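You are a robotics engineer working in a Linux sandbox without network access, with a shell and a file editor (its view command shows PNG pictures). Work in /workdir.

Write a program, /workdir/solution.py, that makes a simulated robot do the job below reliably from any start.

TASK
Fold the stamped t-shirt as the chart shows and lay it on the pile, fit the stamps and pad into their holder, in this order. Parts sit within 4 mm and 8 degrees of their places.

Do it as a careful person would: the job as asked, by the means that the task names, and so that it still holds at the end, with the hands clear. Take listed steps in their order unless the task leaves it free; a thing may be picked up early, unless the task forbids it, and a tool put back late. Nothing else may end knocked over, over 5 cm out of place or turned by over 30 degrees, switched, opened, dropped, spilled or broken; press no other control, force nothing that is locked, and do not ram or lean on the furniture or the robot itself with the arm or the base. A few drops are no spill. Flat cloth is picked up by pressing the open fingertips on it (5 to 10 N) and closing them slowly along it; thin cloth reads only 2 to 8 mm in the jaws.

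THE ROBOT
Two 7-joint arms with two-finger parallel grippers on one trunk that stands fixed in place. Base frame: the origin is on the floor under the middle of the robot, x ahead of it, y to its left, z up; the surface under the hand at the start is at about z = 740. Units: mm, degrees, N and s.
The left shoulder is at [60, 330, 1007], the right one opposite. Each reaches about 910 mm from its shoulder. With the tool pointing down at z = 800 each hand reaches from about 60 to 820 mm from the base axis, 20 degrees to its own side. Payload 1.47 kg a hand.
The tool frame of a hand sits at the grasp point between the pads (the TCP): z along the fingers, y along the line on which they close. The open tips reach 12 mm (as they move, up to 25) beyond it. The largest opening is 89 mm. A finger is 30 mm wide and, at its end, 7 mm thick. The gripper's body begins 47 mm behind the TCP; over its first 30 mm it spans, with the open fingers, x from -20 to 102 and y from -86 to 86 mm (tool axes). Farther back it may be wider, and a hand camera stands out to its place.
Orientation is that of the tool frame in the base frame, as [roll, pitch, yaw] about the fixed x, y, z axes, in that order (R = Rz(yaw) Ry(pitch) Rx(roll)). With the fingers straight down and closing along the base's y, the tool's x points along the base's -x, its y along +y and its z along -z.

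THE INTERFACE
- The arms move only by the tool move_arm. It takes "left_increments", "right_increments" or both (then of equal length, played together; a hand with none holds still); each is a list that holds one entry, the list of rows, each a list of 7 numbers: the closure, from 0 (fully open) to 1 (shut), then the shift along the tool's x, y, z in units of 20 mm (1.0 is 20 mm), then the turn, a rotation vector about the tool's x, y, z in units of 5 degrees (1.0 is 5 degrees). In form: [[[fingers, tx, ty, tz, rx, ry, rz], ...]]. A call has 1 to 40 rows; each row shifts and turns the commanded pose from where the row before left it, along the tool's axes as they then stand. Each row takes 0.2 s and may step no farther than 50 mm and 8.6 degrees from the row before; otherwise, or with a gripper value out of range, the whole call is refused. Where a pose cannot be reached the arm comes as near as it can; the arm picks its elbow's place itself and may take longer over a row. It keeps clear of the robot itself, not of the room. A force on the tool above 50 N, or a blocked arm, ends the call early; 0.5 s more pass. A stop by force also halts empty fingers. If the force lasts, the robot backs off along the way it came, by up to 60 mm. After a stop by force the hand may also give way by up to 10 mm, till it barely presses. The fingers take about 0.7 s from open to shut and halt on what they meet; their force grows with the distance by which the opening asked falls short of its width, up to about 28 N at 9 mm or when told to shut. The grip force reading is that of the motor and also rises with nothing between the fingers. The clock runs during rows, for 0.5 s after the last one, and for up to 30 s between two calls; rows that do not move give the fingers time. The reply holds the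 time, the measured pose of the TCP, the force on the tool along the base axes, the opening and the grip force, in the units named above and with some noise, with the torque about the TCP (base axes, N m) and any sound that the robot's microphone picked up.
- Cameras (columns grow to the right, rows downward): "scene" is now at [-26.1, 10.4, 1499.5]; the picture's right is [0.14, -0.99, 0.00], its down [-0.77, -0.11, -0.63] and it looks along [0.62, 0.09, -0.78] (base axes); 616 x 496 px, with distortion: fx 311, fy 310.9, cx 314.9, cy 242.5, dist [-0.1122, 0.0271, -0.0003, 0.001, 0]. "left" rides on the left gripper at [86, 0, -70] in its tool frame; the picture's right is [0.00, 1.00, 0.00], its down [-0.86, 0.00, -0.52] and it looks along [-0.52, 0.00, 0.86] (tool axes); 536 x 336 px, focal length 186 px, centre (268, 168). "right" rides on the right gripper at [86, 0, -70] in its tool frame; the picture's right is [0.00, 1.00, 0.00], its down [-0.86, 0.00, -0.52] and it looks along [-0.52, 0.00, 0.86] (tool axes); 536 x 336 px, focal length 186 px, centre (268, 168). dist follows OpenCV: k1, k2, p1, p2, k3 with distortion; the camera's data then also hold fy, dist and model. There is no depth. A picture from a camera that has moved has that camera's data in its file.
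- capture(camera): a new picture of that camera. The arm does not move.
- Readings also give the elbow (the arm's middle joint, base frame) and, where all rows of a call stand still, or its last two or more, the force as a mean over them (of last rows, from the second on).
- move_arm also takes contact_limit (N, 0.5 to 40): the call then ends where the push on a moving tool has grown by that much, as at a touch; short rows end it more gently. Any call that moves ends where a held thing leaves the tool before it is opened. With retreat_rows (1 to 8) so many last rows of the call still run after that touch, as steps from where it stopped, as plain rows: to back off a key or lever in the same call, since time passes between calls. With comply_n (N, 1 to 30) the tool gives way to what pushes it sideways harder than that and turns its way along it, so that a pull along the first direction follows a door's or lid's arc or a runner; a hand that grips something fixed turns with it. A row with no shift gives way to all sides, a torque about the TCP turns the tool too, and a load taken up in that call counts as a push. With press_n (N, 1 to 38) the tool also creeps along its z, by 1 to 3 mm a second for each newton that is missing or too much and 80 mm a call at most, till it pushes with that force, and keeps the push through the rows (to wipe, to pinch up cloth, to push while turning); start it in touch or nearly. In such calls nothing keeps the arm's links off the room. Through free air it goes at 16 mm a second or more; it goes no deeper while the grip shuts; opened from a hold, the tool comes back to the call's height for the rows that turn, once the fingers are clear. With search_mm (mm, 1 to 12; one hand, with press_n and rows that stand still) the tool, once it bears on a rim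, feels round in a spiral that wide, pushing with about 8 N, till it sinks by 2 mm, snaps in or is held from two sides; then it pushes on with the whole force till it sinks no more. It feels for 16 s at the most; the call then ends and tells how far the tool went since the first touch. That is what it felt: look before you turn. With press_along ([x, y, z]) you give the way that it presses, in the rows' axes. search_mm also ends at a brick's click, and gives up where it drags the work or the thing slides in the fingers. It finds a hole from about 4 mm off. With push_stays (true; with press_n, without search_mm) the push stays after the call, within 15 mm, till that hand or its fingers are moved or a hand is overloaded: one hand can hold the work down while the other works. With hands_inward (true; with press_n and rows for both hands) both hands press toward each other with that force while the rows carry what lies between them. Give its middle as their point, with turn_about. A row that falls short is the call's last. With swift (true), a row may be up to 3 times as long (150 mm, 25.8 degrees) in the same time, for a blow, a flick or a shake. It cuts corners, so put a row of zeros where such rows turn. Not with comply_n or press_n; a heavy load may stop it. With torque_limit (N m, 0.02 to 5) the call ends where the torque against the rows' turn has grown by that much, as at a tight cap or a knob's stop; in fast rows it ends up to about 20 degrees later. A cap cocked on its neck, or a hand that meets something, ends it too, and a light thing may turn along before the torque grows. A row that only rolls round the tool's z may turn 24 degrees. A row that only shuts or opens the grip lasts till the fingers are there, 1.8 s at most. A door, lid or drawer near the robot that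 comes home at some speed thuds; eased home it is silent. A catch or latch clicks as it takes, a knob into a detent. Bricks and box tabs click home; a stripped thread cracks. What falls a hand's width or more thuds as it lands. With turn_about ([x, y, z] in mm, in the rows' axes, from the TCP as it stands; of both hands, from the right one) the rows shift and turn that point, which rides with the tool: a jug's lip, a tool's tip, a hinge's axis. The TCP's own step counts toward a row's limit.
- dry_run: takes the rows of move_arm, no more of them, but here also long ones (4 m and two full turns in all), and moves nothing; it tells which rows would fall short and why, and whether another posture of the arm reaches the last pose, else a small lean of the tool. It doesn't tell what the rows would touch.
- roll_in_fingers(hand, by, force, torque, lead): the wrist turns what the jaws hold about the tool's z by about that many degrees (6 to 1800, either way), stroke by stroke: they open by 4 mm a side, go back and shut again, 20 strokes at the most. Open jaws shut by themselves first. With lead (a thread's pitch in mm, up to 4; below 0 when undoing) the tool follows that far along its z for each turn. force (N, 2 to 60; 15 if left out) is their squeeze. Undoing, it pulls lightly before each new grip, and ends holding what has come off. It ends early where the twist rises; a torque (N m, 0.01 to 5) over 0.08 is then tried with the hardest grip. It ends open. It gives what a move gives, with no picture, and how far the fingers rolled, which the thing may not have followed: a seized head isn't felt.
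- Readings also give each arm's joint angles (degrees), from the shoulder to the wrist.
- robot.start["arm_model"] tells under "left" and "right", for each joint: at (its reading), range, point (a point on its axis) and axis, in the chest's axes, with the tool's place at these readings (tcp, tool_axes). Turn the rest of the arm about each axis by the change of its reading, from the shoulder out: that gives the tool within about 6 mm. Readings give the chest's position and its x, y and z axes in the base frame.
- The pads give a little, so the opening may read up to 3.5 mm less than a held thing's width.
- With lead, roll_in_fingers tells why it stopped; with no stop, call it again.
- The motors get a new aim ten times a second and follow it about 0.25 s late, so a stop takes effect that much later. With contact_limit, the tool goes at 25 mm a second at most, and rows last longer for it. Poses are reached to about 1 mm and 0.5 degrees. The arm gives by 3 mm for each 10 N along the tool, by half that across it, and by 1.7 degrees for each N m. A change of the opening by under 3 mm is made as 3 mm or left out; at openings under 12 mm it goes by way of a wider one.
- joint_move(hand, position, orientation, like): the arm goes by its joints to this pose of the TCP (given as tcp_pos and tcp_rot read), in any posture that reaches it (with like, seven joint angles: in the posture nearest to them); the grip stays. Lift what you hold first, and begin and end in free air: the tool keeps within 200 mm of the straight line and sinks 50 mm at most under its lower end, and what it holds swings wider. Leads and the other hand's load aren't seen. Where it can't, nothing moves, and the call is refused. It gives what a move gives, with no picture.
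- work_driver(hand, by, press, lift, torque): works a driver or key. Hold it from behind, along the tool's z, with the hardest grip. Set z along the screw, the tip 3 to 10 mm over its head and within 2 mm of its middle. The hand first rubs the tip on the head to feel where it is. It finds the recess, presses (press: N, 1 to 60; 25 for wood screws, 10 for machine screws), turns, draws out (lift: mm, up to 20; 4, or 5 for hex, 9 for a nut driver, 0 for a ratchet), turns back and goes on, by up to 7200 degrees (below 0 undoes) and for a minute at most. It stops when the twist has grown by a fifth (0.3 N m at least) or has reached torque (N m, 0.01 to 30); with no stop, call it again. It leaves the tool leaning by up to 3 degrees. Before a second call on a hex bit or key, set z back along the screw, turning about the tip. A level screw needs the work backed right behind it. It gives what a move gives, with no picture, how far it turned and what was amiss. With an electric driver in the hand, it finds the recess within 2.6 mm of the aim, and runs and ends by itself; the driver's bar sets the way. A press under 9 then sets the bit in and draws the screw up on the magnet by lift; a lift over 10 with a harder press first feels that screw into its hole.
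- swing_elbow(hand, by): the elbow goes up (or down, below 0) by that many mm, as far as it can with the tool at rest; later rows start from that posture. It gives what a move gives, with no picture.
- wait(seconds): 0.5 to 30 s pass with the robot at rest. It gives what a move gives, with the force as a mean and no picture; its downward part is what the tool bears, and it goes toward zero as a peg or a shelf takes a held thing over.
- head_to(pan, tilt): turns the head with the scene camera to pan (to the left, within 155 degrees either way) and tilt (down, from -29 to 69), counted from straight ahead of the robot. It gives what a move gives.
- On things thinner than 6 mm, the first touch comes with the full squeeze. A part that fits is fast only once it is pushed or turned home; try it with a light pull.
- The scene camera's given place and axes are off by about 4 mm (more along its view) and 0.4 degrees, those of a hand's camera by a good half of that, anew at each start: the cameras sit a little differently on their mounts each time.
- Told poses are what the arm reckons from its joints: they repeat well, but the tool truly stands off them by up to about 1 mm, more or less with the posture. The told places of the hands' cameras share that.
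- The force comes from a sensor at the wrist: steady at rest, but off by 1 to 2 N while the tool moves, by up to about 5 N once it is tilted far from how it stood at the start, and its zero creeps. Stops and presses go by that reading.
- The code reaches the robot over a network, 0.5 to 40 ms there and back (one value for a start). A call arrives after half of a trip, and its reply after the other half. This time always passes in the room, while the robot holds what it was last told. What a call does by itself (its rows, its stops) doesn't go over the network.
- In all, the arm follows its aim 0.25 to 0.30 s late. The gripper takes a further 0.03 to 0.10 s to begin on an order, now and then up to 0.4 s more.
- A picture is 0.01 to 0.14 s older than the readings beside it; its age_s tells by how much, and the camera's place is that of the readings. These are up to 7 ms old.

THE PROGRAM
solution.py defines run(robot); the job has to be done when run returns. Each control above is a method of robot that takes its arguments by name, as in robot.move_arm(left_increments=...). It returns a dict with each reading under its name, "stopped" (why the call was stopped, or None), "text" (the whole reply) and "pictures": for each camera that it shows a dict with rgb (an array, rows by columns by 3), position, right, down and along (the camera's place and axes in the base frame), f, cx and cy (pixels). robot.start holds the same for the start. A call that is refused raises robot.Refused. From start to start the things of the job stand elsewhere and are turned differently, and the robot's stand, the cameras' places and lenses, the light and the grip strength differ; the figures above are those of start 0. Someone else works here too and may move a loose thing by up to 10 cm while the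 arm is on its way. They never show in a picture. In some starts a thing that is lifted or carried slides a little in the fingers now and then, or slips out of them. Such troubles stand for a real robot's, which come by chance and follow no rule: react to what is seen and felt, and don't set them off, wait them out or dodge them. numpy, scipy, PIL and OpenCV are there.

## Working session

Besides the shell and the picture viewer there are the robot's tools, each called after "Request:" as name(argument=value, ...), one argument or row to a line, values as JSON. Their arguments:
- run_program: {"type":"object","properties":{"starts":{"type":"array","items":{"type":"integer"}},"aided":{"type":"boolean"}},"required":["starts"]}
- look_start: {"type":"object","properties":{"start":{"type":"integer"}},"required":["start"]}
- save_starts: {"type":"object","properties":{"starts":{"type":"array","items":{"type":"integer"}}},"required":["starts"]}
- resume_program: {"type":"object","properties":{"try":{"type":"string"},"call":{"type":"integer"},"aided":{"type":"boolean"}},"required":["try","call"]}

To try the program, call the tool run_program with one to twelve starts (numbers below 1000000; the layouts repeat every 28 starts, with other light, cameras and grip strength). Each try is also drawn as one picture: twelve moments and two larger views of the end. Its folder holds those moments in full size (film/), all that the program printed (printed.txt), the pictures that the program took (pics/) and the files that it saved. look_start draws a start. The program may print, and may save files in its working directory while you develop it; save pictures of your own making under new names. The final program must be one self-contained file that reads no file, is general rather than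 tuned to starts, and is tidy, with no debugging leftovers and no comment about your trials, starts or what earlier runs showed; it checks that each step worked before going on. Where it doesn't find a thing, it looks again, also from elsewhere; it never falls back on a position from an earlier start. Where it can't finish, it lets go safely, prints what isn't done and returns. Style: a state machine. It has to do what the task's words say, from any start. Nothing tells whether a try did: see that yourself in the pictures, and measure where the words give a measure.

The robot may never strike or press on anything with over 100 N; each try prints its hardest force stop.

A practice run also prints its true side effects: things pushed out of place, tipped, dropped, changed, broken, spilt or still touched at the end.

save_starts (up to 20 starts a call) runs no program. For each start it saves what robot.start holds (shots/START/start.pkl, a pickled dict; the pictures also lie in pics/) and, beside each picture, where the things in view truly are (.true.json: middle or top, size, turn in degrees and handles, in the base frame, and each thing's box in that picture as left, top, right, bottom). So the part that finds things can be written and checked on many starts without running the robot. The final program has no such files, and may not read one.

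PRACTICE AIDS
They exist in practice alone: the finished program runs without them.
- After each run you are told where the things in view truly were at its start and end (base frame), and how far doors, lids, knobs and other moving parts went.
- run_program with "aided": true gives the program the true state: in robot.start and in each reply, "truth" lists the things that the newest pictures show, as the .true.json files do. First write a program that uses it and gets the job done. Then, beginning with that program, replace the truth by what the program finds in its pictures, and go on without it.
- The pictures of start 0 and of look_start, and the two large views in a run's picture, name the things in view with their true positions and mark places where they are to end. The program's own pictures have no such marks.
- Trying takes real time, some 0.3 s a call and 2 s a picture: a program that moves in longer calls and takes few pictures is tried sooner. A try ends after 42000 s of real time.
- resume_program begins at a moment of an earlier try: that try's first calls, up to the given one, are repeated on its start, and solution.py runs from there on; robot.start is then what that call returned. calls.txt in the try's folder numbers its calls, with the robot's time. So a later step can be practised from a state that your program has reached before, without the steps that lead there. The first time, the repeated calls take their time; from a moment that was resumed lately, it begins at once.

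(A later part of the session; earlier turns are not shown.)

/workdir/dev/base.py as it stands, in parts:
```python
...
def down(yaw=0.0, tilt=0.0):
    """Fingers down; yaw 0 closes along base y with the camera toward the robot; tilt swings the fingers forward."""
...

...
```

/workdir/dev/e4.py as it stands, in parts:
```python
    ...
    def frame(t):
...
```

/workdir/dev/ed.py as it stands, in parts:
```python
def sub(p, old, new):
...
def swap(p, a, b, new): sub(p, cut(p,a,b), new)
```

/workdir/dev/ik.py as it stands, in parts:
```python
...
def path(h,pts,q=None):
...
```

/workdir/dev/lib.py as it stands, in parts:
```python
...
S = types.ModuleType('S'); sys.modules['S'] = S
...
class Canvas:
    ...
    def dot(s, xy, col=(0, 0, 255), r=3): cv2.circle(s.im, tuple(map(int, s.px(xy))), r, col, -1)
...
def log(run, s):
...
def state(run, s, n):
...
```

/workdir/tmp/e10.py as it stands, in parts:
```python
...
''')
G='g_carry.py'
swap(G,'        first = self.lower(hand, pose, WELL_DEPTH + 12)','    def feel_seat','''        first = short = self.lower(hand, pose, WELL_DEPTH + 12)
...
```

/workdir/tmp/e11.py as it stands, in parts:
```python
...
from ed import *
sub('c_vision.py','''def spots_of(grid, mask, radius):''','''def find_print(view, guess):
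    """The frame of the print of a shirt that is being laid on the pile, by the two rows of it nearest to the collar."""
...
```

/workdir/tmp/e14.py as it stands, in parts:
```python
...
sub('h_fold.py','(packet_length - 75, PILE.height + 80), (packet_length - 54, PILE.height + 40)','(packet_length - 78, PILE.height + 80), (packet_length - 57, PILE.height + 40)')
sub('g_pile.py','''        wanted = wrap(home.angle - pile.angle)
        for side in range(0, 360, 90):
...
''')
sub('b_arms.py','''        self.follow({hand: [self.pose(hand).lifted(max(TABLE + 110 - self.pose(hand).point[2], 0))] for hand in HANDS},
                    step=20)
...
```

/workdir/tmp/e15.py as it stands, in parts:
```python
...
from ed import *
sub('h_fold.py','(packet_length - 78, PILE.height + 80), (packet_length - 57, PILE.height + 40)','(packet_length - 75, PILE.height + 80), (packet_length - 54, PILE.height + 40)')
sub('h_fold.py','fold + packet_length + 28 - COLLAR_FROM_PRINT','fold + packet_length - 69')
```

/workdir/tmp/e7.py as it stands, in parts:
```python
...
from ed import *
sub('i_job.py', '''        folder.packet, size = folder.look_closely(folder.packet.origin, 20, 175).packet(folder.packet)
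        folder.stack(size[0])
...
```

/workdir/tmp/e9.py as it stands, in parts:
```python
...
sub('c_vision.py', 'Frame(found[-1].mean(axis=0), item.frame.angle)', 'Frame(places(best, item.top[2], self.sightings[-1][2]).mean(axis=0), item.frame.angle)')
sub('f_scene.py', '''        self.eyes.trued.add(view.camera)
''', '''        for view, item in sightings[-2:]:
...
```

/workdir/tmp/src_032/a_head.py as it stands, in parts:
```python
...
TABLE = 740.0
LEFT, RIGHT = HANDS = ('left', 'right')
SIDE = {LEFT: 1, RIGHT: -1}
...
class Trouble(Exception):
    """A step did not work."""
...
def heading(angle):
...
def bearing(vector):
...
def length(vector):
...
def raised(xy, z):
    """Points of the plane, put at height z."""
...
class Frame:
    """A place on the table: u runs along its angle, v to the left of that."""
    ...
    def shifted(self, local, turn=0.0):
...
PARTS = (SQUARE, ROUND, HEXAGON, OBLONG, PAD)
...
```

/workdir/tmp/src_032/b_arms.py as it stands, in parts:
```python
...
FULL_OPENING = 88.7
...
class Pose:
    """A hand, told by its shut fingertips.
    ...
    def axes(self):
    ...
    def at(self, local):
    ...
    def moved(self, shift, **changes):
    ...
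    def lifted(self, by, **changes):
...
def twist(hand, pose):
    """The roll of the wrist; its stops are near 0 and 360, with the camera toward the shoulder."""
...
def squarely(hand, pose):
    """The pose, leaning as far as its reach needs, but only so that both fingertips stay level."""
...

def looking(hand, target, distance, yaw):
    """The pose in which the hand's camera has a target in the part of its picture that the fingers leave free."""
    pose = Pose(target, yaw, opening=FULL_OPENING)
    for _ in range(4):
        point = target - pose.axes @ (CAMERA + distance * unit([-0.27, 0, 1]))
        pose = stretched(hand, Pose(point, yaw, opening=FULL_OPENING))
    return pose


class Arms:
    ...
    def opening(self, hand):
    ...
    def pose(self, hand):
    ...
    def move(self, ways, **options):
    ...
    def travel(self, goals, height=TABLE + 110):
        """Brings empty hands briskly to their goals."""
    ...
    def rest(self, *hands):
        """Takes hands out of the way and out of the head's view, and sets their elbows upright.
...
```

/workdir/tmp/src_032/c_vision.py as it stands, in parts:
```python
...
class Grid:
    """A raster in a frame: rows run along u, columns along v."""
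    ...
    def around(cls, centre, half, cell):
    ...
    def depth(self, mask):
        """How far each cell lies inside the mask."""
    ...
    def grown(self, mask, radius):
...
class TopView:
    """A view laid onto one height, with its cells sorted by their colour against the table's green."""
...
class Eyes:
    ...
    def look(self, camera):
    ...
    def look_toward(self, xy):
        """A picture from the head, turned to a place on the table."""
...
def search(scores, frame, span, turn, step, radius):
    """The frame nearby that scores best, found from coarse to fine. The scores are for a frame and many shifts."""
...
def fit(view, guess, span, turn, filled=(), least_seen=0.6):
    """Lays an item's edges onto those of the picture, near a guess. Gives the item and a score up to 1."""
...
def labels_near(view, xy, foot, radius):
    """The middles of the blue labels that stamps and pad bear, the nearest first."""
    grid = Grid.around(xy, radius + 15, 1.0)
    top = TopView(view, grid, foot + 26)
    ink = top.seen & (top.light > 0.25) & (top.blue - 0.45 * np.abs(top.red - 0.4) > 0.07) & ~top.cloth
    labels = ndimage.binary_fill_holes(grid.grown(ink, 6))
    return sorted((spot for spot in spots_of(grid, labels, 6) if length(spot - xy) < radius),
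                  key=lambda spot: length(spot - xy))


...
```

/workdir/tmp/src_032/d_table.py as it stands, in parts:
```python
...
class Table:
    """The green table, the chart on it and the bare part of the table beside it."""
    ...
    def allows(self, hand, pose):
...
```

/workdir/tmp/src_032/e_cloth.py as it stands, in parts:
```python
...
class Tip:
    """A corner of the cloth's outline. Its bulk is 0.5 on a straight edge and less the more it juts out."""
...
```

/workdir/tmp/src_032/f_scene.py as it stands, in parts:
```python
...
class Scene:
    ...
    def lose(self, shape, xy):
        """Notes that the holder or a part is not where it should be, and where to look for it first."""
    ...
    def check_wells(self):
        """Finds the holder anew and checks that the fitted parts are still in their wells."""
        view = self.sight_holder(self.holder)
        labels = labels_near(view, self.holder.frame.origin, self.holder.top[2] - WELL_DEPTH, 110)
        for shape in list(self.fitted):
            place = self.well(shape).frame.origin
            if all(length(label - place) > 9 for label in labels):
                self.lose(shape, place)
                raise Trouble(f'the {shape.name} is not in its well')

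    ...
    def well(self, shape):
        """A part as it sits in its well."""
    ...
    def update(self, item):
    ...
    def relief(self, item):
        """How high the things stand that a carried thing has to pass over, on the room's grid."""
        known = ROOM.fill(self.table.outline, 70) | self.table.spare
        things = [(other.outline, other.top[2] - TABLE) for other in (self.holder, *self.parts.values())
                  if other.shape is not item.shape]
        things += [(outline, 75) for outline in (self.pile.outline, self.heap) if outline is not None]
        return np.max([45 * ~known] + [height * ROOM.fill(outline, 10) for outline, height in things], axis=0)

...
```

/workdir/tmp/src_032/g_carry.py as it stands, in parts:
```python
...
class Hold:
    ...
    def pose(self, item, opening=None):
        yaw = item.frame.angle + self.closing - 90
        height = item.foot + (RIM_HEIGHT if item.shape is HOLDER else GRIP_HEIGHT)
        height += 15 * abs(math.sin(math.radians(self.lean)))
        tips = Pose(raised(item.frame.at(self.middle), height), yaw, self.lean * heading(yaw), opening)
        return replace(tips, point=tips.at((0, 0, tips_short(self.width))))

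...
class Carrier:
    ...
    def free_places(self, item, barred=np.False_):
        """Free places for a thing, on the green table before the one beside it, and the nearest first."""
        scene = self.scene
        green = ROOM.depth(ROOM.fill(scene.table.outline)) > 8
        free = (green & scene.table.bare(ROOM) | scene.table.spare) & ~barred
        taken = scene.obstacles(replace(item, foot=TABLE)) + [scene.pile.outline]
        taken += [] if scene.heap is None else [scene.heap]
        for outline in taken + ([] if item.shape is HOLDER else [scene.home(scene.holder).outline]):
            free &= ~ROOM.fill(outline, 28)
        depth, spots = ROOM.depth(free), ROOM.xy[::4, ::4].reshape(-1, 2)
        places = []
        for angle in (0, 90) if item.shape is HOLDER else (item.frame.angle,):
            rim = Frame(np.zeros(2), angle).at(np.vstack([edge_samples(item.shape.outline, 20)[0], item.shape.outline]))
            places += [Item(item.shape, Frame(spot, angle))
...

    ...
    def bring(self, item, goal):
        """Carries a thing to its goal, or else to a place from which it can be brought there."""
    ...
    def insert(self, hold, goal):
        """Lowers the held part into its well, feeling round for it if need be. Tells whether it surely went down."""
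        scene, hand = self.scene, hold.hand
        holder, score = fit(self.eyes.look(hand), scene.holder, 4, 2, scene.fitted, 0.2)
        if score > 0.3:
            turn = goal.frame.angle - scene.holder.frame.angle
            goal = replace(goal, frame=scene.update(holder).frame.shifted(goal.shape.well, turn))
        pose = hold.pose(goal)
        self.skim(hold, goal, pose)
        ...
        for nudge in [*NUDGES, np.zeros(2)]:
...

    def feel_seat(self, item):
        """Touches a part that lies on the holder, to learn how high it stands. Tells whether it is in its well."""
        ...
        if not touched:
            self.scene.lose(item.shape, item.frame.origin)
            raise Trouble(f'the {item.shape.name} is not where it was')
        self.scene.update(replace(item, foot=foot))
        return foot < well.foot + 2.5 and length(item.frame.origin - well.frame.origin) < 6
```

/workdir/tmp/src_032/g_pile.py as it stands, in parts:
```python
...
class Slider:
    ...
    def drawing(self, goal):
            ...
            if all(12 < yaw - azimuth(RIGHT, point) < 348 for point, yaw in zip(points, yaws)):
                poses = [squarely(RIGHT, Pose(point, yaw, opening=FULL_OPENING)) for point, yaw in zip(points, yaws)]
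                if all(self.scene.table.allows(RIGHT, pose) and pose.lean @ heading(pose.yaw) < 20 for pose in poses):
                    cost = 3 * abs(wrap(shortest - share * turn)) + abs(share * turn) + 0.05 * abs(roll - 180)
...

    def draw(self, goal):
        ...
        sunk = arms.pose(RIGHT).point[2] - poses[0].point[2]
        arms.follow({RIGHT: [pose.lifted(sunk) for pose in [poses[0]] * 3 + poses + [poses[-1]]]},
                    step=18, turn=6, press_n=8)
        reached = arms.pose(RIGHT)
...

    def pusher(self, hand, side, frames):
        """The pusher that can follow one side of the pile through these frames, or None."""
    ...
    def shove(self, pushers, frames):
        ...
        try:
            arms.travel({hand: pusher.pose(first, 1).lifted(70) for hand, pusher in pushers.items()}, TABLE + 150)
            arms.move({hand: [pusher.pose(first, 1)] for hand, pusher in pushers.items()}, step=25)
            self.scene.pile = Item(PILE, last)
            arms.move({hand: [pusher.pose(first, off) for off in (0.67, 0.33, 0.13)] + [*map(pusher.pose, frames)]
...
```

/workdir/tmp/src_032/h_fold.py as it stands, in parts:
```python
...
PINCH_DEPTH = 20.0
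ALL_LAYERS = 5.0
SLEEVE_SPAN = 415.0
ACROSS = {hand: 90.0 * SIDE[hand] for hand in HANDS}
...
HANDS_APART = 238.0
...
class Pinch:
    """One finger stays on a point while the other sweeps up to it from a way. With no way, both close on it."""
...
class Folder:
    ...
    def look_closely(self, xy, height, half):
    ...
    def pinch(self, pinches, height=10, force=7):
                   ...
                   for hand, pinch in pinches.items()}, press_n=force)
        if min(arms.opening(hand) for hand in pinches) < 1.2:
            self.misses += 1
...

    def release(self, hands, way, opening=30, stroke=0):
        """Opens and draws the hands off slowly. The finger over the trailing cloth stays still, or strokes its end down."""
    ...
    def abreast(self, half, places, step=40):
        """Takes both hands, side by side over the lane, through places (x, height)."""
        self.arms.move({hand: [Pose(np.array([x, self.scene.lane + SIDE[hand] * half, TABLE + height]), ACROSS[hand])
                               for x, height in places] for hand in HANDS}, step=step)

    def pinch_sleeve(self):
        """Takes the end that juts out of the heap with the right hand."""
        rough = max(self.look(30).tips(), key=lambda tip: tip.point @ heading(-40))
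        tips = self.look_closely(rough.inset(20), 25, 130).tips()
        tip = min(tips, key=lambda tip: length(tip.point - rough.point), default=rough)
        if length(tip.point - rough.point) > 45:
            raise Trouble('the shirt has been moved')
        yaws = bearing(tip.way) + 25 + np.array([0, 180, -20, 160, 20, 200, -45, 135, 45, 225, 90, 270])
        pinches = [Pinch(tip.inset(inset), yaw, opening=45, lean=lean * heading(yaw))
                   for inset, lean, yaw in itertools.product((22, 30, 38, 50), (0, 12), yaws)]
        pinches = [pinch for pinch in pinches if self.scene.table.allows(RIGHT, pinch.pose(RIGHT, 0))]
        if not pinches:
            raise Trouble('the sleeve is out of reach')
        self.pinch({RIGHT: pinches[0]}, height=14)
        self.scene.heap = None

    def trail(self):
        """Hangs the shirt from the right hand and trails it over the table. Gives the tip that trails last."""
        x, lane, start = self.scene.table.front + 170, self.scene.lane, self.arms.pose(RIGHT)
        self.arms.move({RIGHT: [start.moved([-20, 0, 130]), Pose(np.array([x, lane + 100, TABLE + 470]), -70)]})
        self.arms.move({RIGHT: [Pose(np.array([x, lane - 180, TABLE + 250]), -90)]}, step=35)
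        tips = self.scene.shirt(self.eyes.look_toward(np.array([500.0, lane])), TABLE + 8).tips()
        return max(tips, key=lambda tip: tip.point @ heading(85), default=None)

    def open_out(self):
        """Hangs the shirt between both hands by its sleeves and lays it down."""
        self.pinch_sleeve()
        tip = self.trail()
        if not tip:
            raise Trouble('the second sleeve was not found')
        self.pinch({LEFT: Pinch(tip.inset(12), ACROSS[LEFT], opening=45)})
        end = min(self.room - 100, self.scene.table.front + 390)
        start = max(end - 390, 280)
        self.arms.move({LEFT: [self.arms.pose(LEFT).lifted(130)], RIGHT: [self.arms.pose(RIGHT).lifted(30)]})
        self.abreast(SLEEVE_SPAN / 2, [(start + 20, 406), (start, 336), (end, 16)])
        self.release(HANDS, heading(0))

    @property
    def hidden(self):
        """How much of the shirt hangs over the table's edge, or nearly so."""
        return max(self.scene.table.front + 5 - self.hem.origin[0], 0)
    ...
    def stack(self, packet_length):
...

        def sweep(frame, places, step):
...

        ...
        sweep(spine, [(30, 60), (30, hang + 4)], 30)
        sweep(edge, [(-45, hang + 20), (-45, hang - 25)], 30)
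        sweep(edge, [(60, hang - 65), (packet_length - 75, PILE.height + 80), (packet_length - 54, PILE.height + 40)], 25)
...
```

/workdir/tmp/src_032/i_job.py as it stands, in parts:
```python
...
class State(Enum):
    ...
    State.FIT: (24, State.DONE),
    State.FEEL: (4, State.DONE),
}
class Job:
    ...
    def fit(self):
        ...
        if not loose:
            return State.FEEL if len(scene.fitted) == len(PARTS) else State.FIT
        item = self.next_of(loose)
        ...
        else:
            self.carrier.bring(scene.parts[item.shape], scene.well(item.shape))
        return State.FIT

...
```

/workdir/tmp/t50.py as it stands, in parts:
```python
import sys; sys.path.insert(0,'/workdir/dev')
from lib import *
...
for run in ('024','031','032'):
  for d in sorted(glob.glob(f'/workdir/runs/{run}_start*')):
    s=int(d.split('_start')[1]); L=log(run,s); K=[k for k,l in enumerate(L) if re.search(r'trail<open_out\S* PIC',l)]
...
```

View /workdir/tmp/a.png

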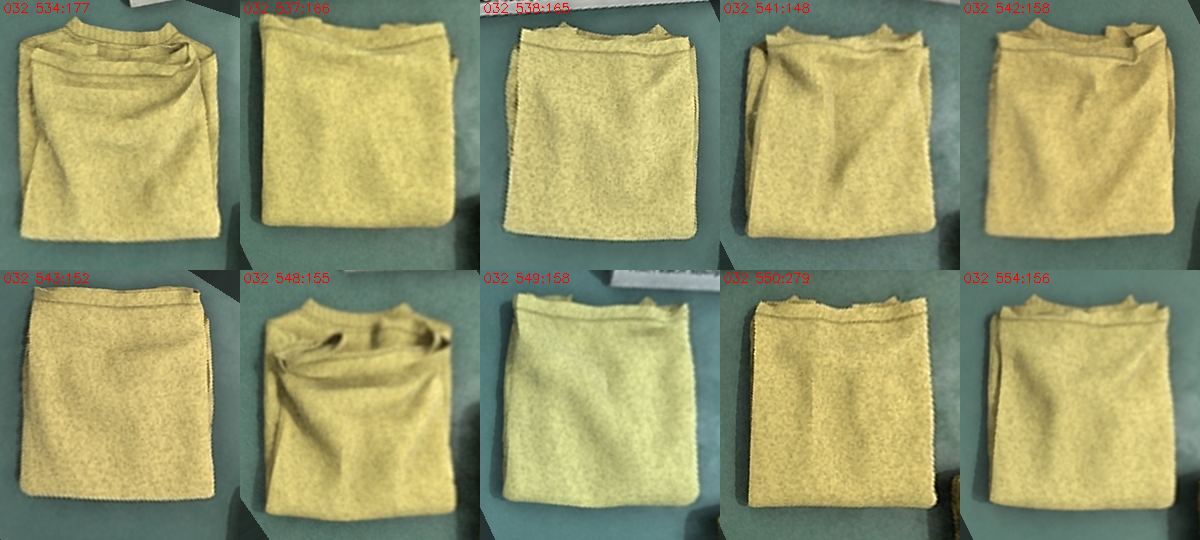

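```bash
cd /workdir && cat dev/ed.py; cat > tmp/e16.py <<'E'
import sys; sys.path.insert(0,'/workdir/dev')
from ed import *
# labels
sub('c_vision.py','''    grid = Grid.around(xy, radius + 15, 1.0)
    top = TopView(view, grid, foot + 26)
    ink = top.seen & (top.light > 0.25) & (top.blue - 0.45 * np.abs(top.red - 0.4) > 0.07) & ~top.cloth
    labels = ndimage.binary_fill_holes(grid.grown(ink, 6))
''','''    grid = Grid.around(xy, radius + 30, 1.0)
    top = TopView(view, grid, foot + 26)
    inky = top.blue - 0.45 * np.abs(top.red - 0.4)
    strong = (top.light > 0.25) & (inky > 0.07)
    faint = (top.light > 0.8) & (inky > -0.05) & (inky - ndimage.grey_opening(inky, 13) > 0.15)
    shirt = top.cloth & grid.grown(grid.depth(top.cloth) > 30, 45)
    labels = ndimage.binary_fill_holes(grid.grown((strong | faint) & top.seen & ~shirt, 6))
''')
sub('f_scene.py',"length(label - place) > 9 for","length(label - place) > 18 for")
# insertion
sub('g_carry.py','''        holder, score = fit(self.eyes.look(hand), scene.holder, 4, 2, scene.fitted, 0.2)
        if score > 0.3:
            turn = goal.frame.angle - scene.holder.frame.angle
            goal = replace(goal, frame=scene.update(holder).frame.shifted(goal.shape.well, turn))
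''','''        view, turn = self.eyes.look(hand), goal.frame.angle - scene.holder.frame.angle
        for shift, swing in ((4, 2), (42, 8)):
            holder, score = fit(view, scene.holder, shift, swing, scene.fitted, 0.2)
            if score > 0.3:
                goal = replace(goal, frame=scene.update(holder).frame.shifted(goal.shape.well, turn))
                break
''')
sub('f_scene.py',"things = [(other.outline, other.top[2] - TABLE) for other","things = [(other.outline, other.top[2] - TABLE + 5) for other")
# feeling
sub('i_job.py',"return State.FEEL if len(scene.fitted) == len(PARTS) else State.FIT","return State.FEEL")
sub('i_job.py','''        scene = self.scene
        scene.fitted = {shape for shape in PARTS if self.carrier.feel_seat(scene.well(shape))}
''','''        scene = self.scene
        if scene.clues:
            return State.FIT
        scene.fitted = {shape for shape in PARTS if self.carrier.feel_seat(scene.well(shape))}
''')
sub('i_job.py',"State.FEEL: (4, State.DONE)","State.FEEL: (7, State.DONE)")
# pile
sub('g_pile.py','''                poses = [squarely(RIGHT, Pose(point, yaw, opening=FULL_OPENING)) for point, yaw in zip(points, yaws)]
''','''                poses = [on_corner(squarely(RIGHT, Pose(point, yaw, opening=FULL_OPENING))) for point, yaw in zip(points, yaws)]
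''')
sub('b_arms.py','''def looking(hand''','''def on_corner(pose):
    """The pose, raised as far as its lean brings a corner of the fingertips down."""
    return pose.lifted(15 * abs(pose.axes[2, 0]))


def looking(hand''')
sub('g_carry.py','''        height += 15 * abs(math.sin(math.radians(self.lean)))
        tips = Pose(raised(item.frame.at(self.middle), height), yaw, self.lean * heading(yaw), opening)
''','''        tips = on_corner(Pose(raised(item.frame.at(self.middle), height), yaw, self.lean * heading(yaw), opening))
''')
sub('g_pile.py',"[poses[0]] * 3 + poses + [poses[-1]]]},\n                    step=18, turn=6, press_n=8)","[poses[0]] * 5 + poses + [poses[-1]]]},\n                    step=18, turn=6, press_n=10)")
sub('g_pile.py','''            arms.travel({hand: pusher.pose(first, 1).lifted(70) for hand, pusher in pushers.items()}, TABLE + 150)
            arms.move({hand: [pusher.pose(first, 1)] for hand, pusher in pushers.items()}, step=25)
''','''            arms.travel({hand: pusher.pose(first, 1).lifted(70) for hand, pusher in pushers.items()}, TABLE + 150)
            arms.move({hand: [pusher.pose(first, 1)] for hand, pusher in pushers.items()}, step=25, contact_limit=12)
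''')
# sleeves
sub('h_fold.py','''        self.arms.move({hand: [Pose(np.array([x, self.scene.lane + SIDE[hand] * half, TABLE + height]), ACROSS[hand])
                               for x, height in places] for hand in HANDS}, step=step)
''','''        yaws = {hand: ACROSS[hand] + 180 * round((self.arms.pose(hand).yaw - ACROSS[hand]) / 180) for hand in HANDS}
        self.arms.move({hand: [Pose(np.array([x, self.scene.lane + SIDE[hand] * half, TABLE + height]), yaws[hand])
                               for x, height in places] for hand in HANDS}, step=step)
''')
swap('h_fold.py','    def pinch_sleeve(self):','        end = min(self.room - 100','''    def pinch_sleeve(self):
        """Takes the end that juts out of the heap with the right hand. Tells how the hand is turned against the sleeve.

        The wrist is left room to turn clockwise, so that the shirt can be lifted without being twisted.
        """
        rough = max(self.look(30).tips(), key=lambda tip: tip.point @ heading(-40))
        tips = self.look_closely(rough.inset(20), 25, 130).tips()
        tip = min(tips, key=lambda tip: length(tip.point - rough.point), default=rough)
        if length(tip.point - rough.point) > 45:
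            raise Trouble('the shirt has been moved')
        for inset, lean, turn in itertools.product((22, 30, 38, 50), (0, 12), (0, -10, -20, 180, 160, -35, 200, -50, 135)):
            yaw = bearing(tip.way) + 25 + turn
            pinch = Pinch(tip.inset(inset), yaw, opening=45, lean=lean * heading(yaw))
            if self.scene.table.allows(RIGHT, pinch.pose(RIGHT, 0)) and twist(RIGHT, pinch.pose(RIGHT, 0)) > 90:
                self.pinch({RIGHT: pinch}, height=14)
                self.scene.heap = None
                return turn
        raise Trouble('the sleeve is out of reach')

    def trail(self, turn):
        """Hangs the shirt from the right hand and trails it over the table. Gives the tip that trails last."""
        x, lane, start = self.scene.table.front + 170, self.scene.lane, self.arms.pose(RIGHT)
        self.arms.move({RIGHT: [start.moved([-20, 0, 130]), Pose(np.array([x, lane + 100, TABLE + 470]), turn - 70)]})
        self.arms.move({RIGHT: [Pose(np.array([x, lane - 180, TABLE + 250]), turn - 90)]}, step=35)
        if self.arms.opening(RIGHT) < LEAST_CLOTH:
            raise Trouble('the sleeve slipped out')
        tips = self.scene.shirt(self.eyes.look_toward(np.array([500.0, lane])), TABLE + 8).tips()
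        return max((tip for tip in tips if tip.point[1] > lane), key=lambda tip: tip.point @ heading(55), default=None)

    def pinch_sleeves(self):
        """Takes a sleeve in each hand. The shirt is trailed anew if the left hand does not get the second one."""
        turn = self.pinch_sleeve()
        for _ in range(3):
            if tip := self.trail(turn):
                with contextlib.suppress(Trouble):
                    self.pinch({LEFT: Pinch(tip.inset(12), ACROSS[LEFT], opening=45)})
                    return
                self.release([LEFT], heading(90))
                self.arms.rest(LEFT)
        raise Trouble('the second sleeve was not caught')

    def open_out(self):
        """Hangs the shirt between both hands by its sleeves and lays it down."""
        self.pinch_sleeves()
''')
sub('h_fold.py',"ALL_LAYERS = 5.0","LEAST_CLOTH, ALL_LAYERS = 1.2, 5.0")
sub('h_fold.py',"for hand in pinches) < 1.2:","for hand in pinches) < LEAST_CLOTH:")
sub('h_fold.py',"sweep(edge, [(-45, hang + 20), (-45, hang - 25)], 30)","sweep(edge, [(-45, hang + 20)] * 5 + [(-45, hang - 25)], 30)")
E
python3 tmp/e16.py && sed -n '/def pinch_sleeves/,/self.release(HANDS, heading(0))/p' src/h_fold.py
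```

```text
def sub(p, old, new):
    p='/workdir/src/'+p; s=open(p).read(); assert s.count(old)==1,(p,old,s.count(old)); open(p,'w').write(s.replace(old,new))
def cut(p, a, b):
    s=open('/workdir/src/'+p).read(); i=s.index(a); return s[i:s.index(b,i+1)] if b else s[i:]
def swap(p, a, b, new): sub(p, cut(p,a,b), new)
    def pinch_sleeves(self):
        """Takes a sleeve in each hand. The shirt is trailed anew if the left hand does not get the second one."""
        turn = self.pinch_sleeve()
        for _ in range(3):
            if tip := self.trail(turn):
                with contextlib.suppress(Trouble):
                    self.pinch({LEFT: Pinch(tip.inset(12), ACROSS[LEFT], opening=45)})
                    return
                self.release([LEFT], heading(90))
                self.arms.rest(LEFT)
        raise Trouble('the second sleeve was not caught')

    def open_out(self):
        """Hangs the shirt between both hands by its sleeves and lays it down."""
        self.pinch_sleeves()
        end = min(self.room - 100, self.scene.table.front + 390)
        start = max(end - 390, 280)
        self.arms.move({LEFT: [self.arms.pose(LEFT).lifted(130)], RIGHT: [self.arms.pose(RIGHT).lifted(30)]})
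        self.abreast(SLEEVE_SPAN / 2, [(start + 20, 406), (start, 336), (end, 16)])
        self.release(HANDS, heading(0))
```

```bash
cd /workdir && cat > tmp/e17.py <<'E'
import sys; sys.path.insert(0,'/workdir/dev')
from ed import *
sub('i_job.py','''        if scene.clues:
            return State.FIT
''','')
sub('i_job.py',"State.FEEL: (7, State.DONE)","State.FEEL: (4, State.DONE)")
sub('i_job.py','''        else:
            self.carrier.bring(scene.parts[item.shape], scene.well(item.shape))''','''        elif item.shape in scene.parts:
            self.carrier.bring(scene.parts[item.shape], scene.well(item.shape))''')
sub('g_carry.py','''            self.scene.lose(item.shape, item.frame.origin)
            raise Trouble(f'the {item.shape.name} is not where it was')
        self.scene.update(replace(item, foot=foot))''','''            self.scene.lose(item.shape, item.frame.origin)
            return False
        self.scene.update(replace(item, foot=foot))''')
sub('h_fold.py',"if tip.point[1] > lane), key","if tip.point[1] > lane - 70), key")
sub('h_fold.py','''            if tip := self.trail(turn):
''','''            if tip := self.trail(turn):
                holding = self.arms.pose(RIGHT)
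                if (crowding := holding.point[1] + HANDS_APART - tip.point[1]) > 0:
                    self.arms.move({RIGHT: [holding.moved([0, -crowding, -crowding])]})
''')
E
python3 tmp/e17.py && cat > tmp/t51.py <<'E'
# which sleeve pinch the new rule picks for the logged first tips
import sys; sys.path.insert(0,'/workdir/dev')
from lib import *
import itertools
for run in ('023','024','031','032'):
  out=[]
  for d in sorted(glob.glob(f'/workdir/runs/{run}_start*')):
    s=int(d.split('_start')[1]); L=log(run,s); K=[k for k,l in enumerate(L) if re.search(r'look_closely<pinch_sleeve\S* PIC',l)]
    if not K: continue
    k=K[0]; st=state(run,s,int(L[k].split()[0])); t=st['table']; T=S.Table(t[0],t[1],t[2],S.Frame(*t[3]),t[4],None)
    rough=max(eval([l for l in L[:k] if '.. tips' in l][-1][10:]),key=lambda t:np.dot(t[0],S.heading(-40)))
    p,w,b=min(eval(L[k+1][10:]),key=lambda t:S.length(np.subtract(t[0],rough[0]))); tip=S.Tip(np.array(p,float),S.heading(w),b); r=None
    for inset, lean, turn in itertools.product((22, 30, 38, 50), (0, 12), (0, -10, -20, 180, 160, -35, 200, -50, 135)):
        yaw = w + 25 + turn; pinch = S.Pinch(tip.inset(inset), yaw, opening=45, lean=lean * S.heading(yaw)); pose=pinch.pose('right',0)
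        if T.allows('right',pose) and S.twist('right',pose)>90: r=(inset,lean,turn,round(S.twist('right',pose)),round(S.length(pose.lean))); break
    if not r or r[:3]!=(22,0,0): out.append(f'L{s%28}:{r}')
  print(run,*out)
E
python3 tmp/t51.py; cat dev/x2.py; cat build.sh
```

```text
023 L1:(22, 0, -10, 346, 0) L4:(22, 0, -35, 342, 2) L5:(22, 0, -10, 344, 0) L14:(22, 0, -35, 344, 0)
024 L4:(22, 0, -50, 337, 2)
031 L1:(22, 0, -10, 350, 0) L4:(22, 12, -35, 346, 12) L7:(22, 0, 180, 213, 22) L20:(38, 0, 0, 329, 0)
032 L5:(22, 0, -10, 346, 0) L13:(22, 0, -10, 343, 0) L14:(22, 0, -35, 343, 0)

CAP = 11500; MOST = {'FLATTEN': 5, 'OPEN_OUT': 2, 'FOLD_SIDES': 6, 'FOLD_HEM': 3, 'STACK': 2, 'RETURN_PILE': 9, 'FIT': 14, 'CLEAR': 12}
def finish(job):
    job.scene.overview(job.scene.lane - 100)
#!/bin/sh
# build.sh [dbg file]: joins src/ into solution.py (a dbg file is appended for practice runs)
cd /workdir; cat src/[a-z]_*.py $1 > solution.py; python3 -m py_compile solution.py && wc -l solution.py
```

```bash
cd /workdir && sed -i "s/'OPEN_OUT': 2/'OPEN_OUT': 4/" dev/x2.py && ./build.sh "dev/log.py dev/x2.py" && python3 -m pyflakes solution.py 2>/dev/null | head; rm -rf tmp/src_033; cp -r src tmp/src_033
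```

```text
2234 solution.py
```

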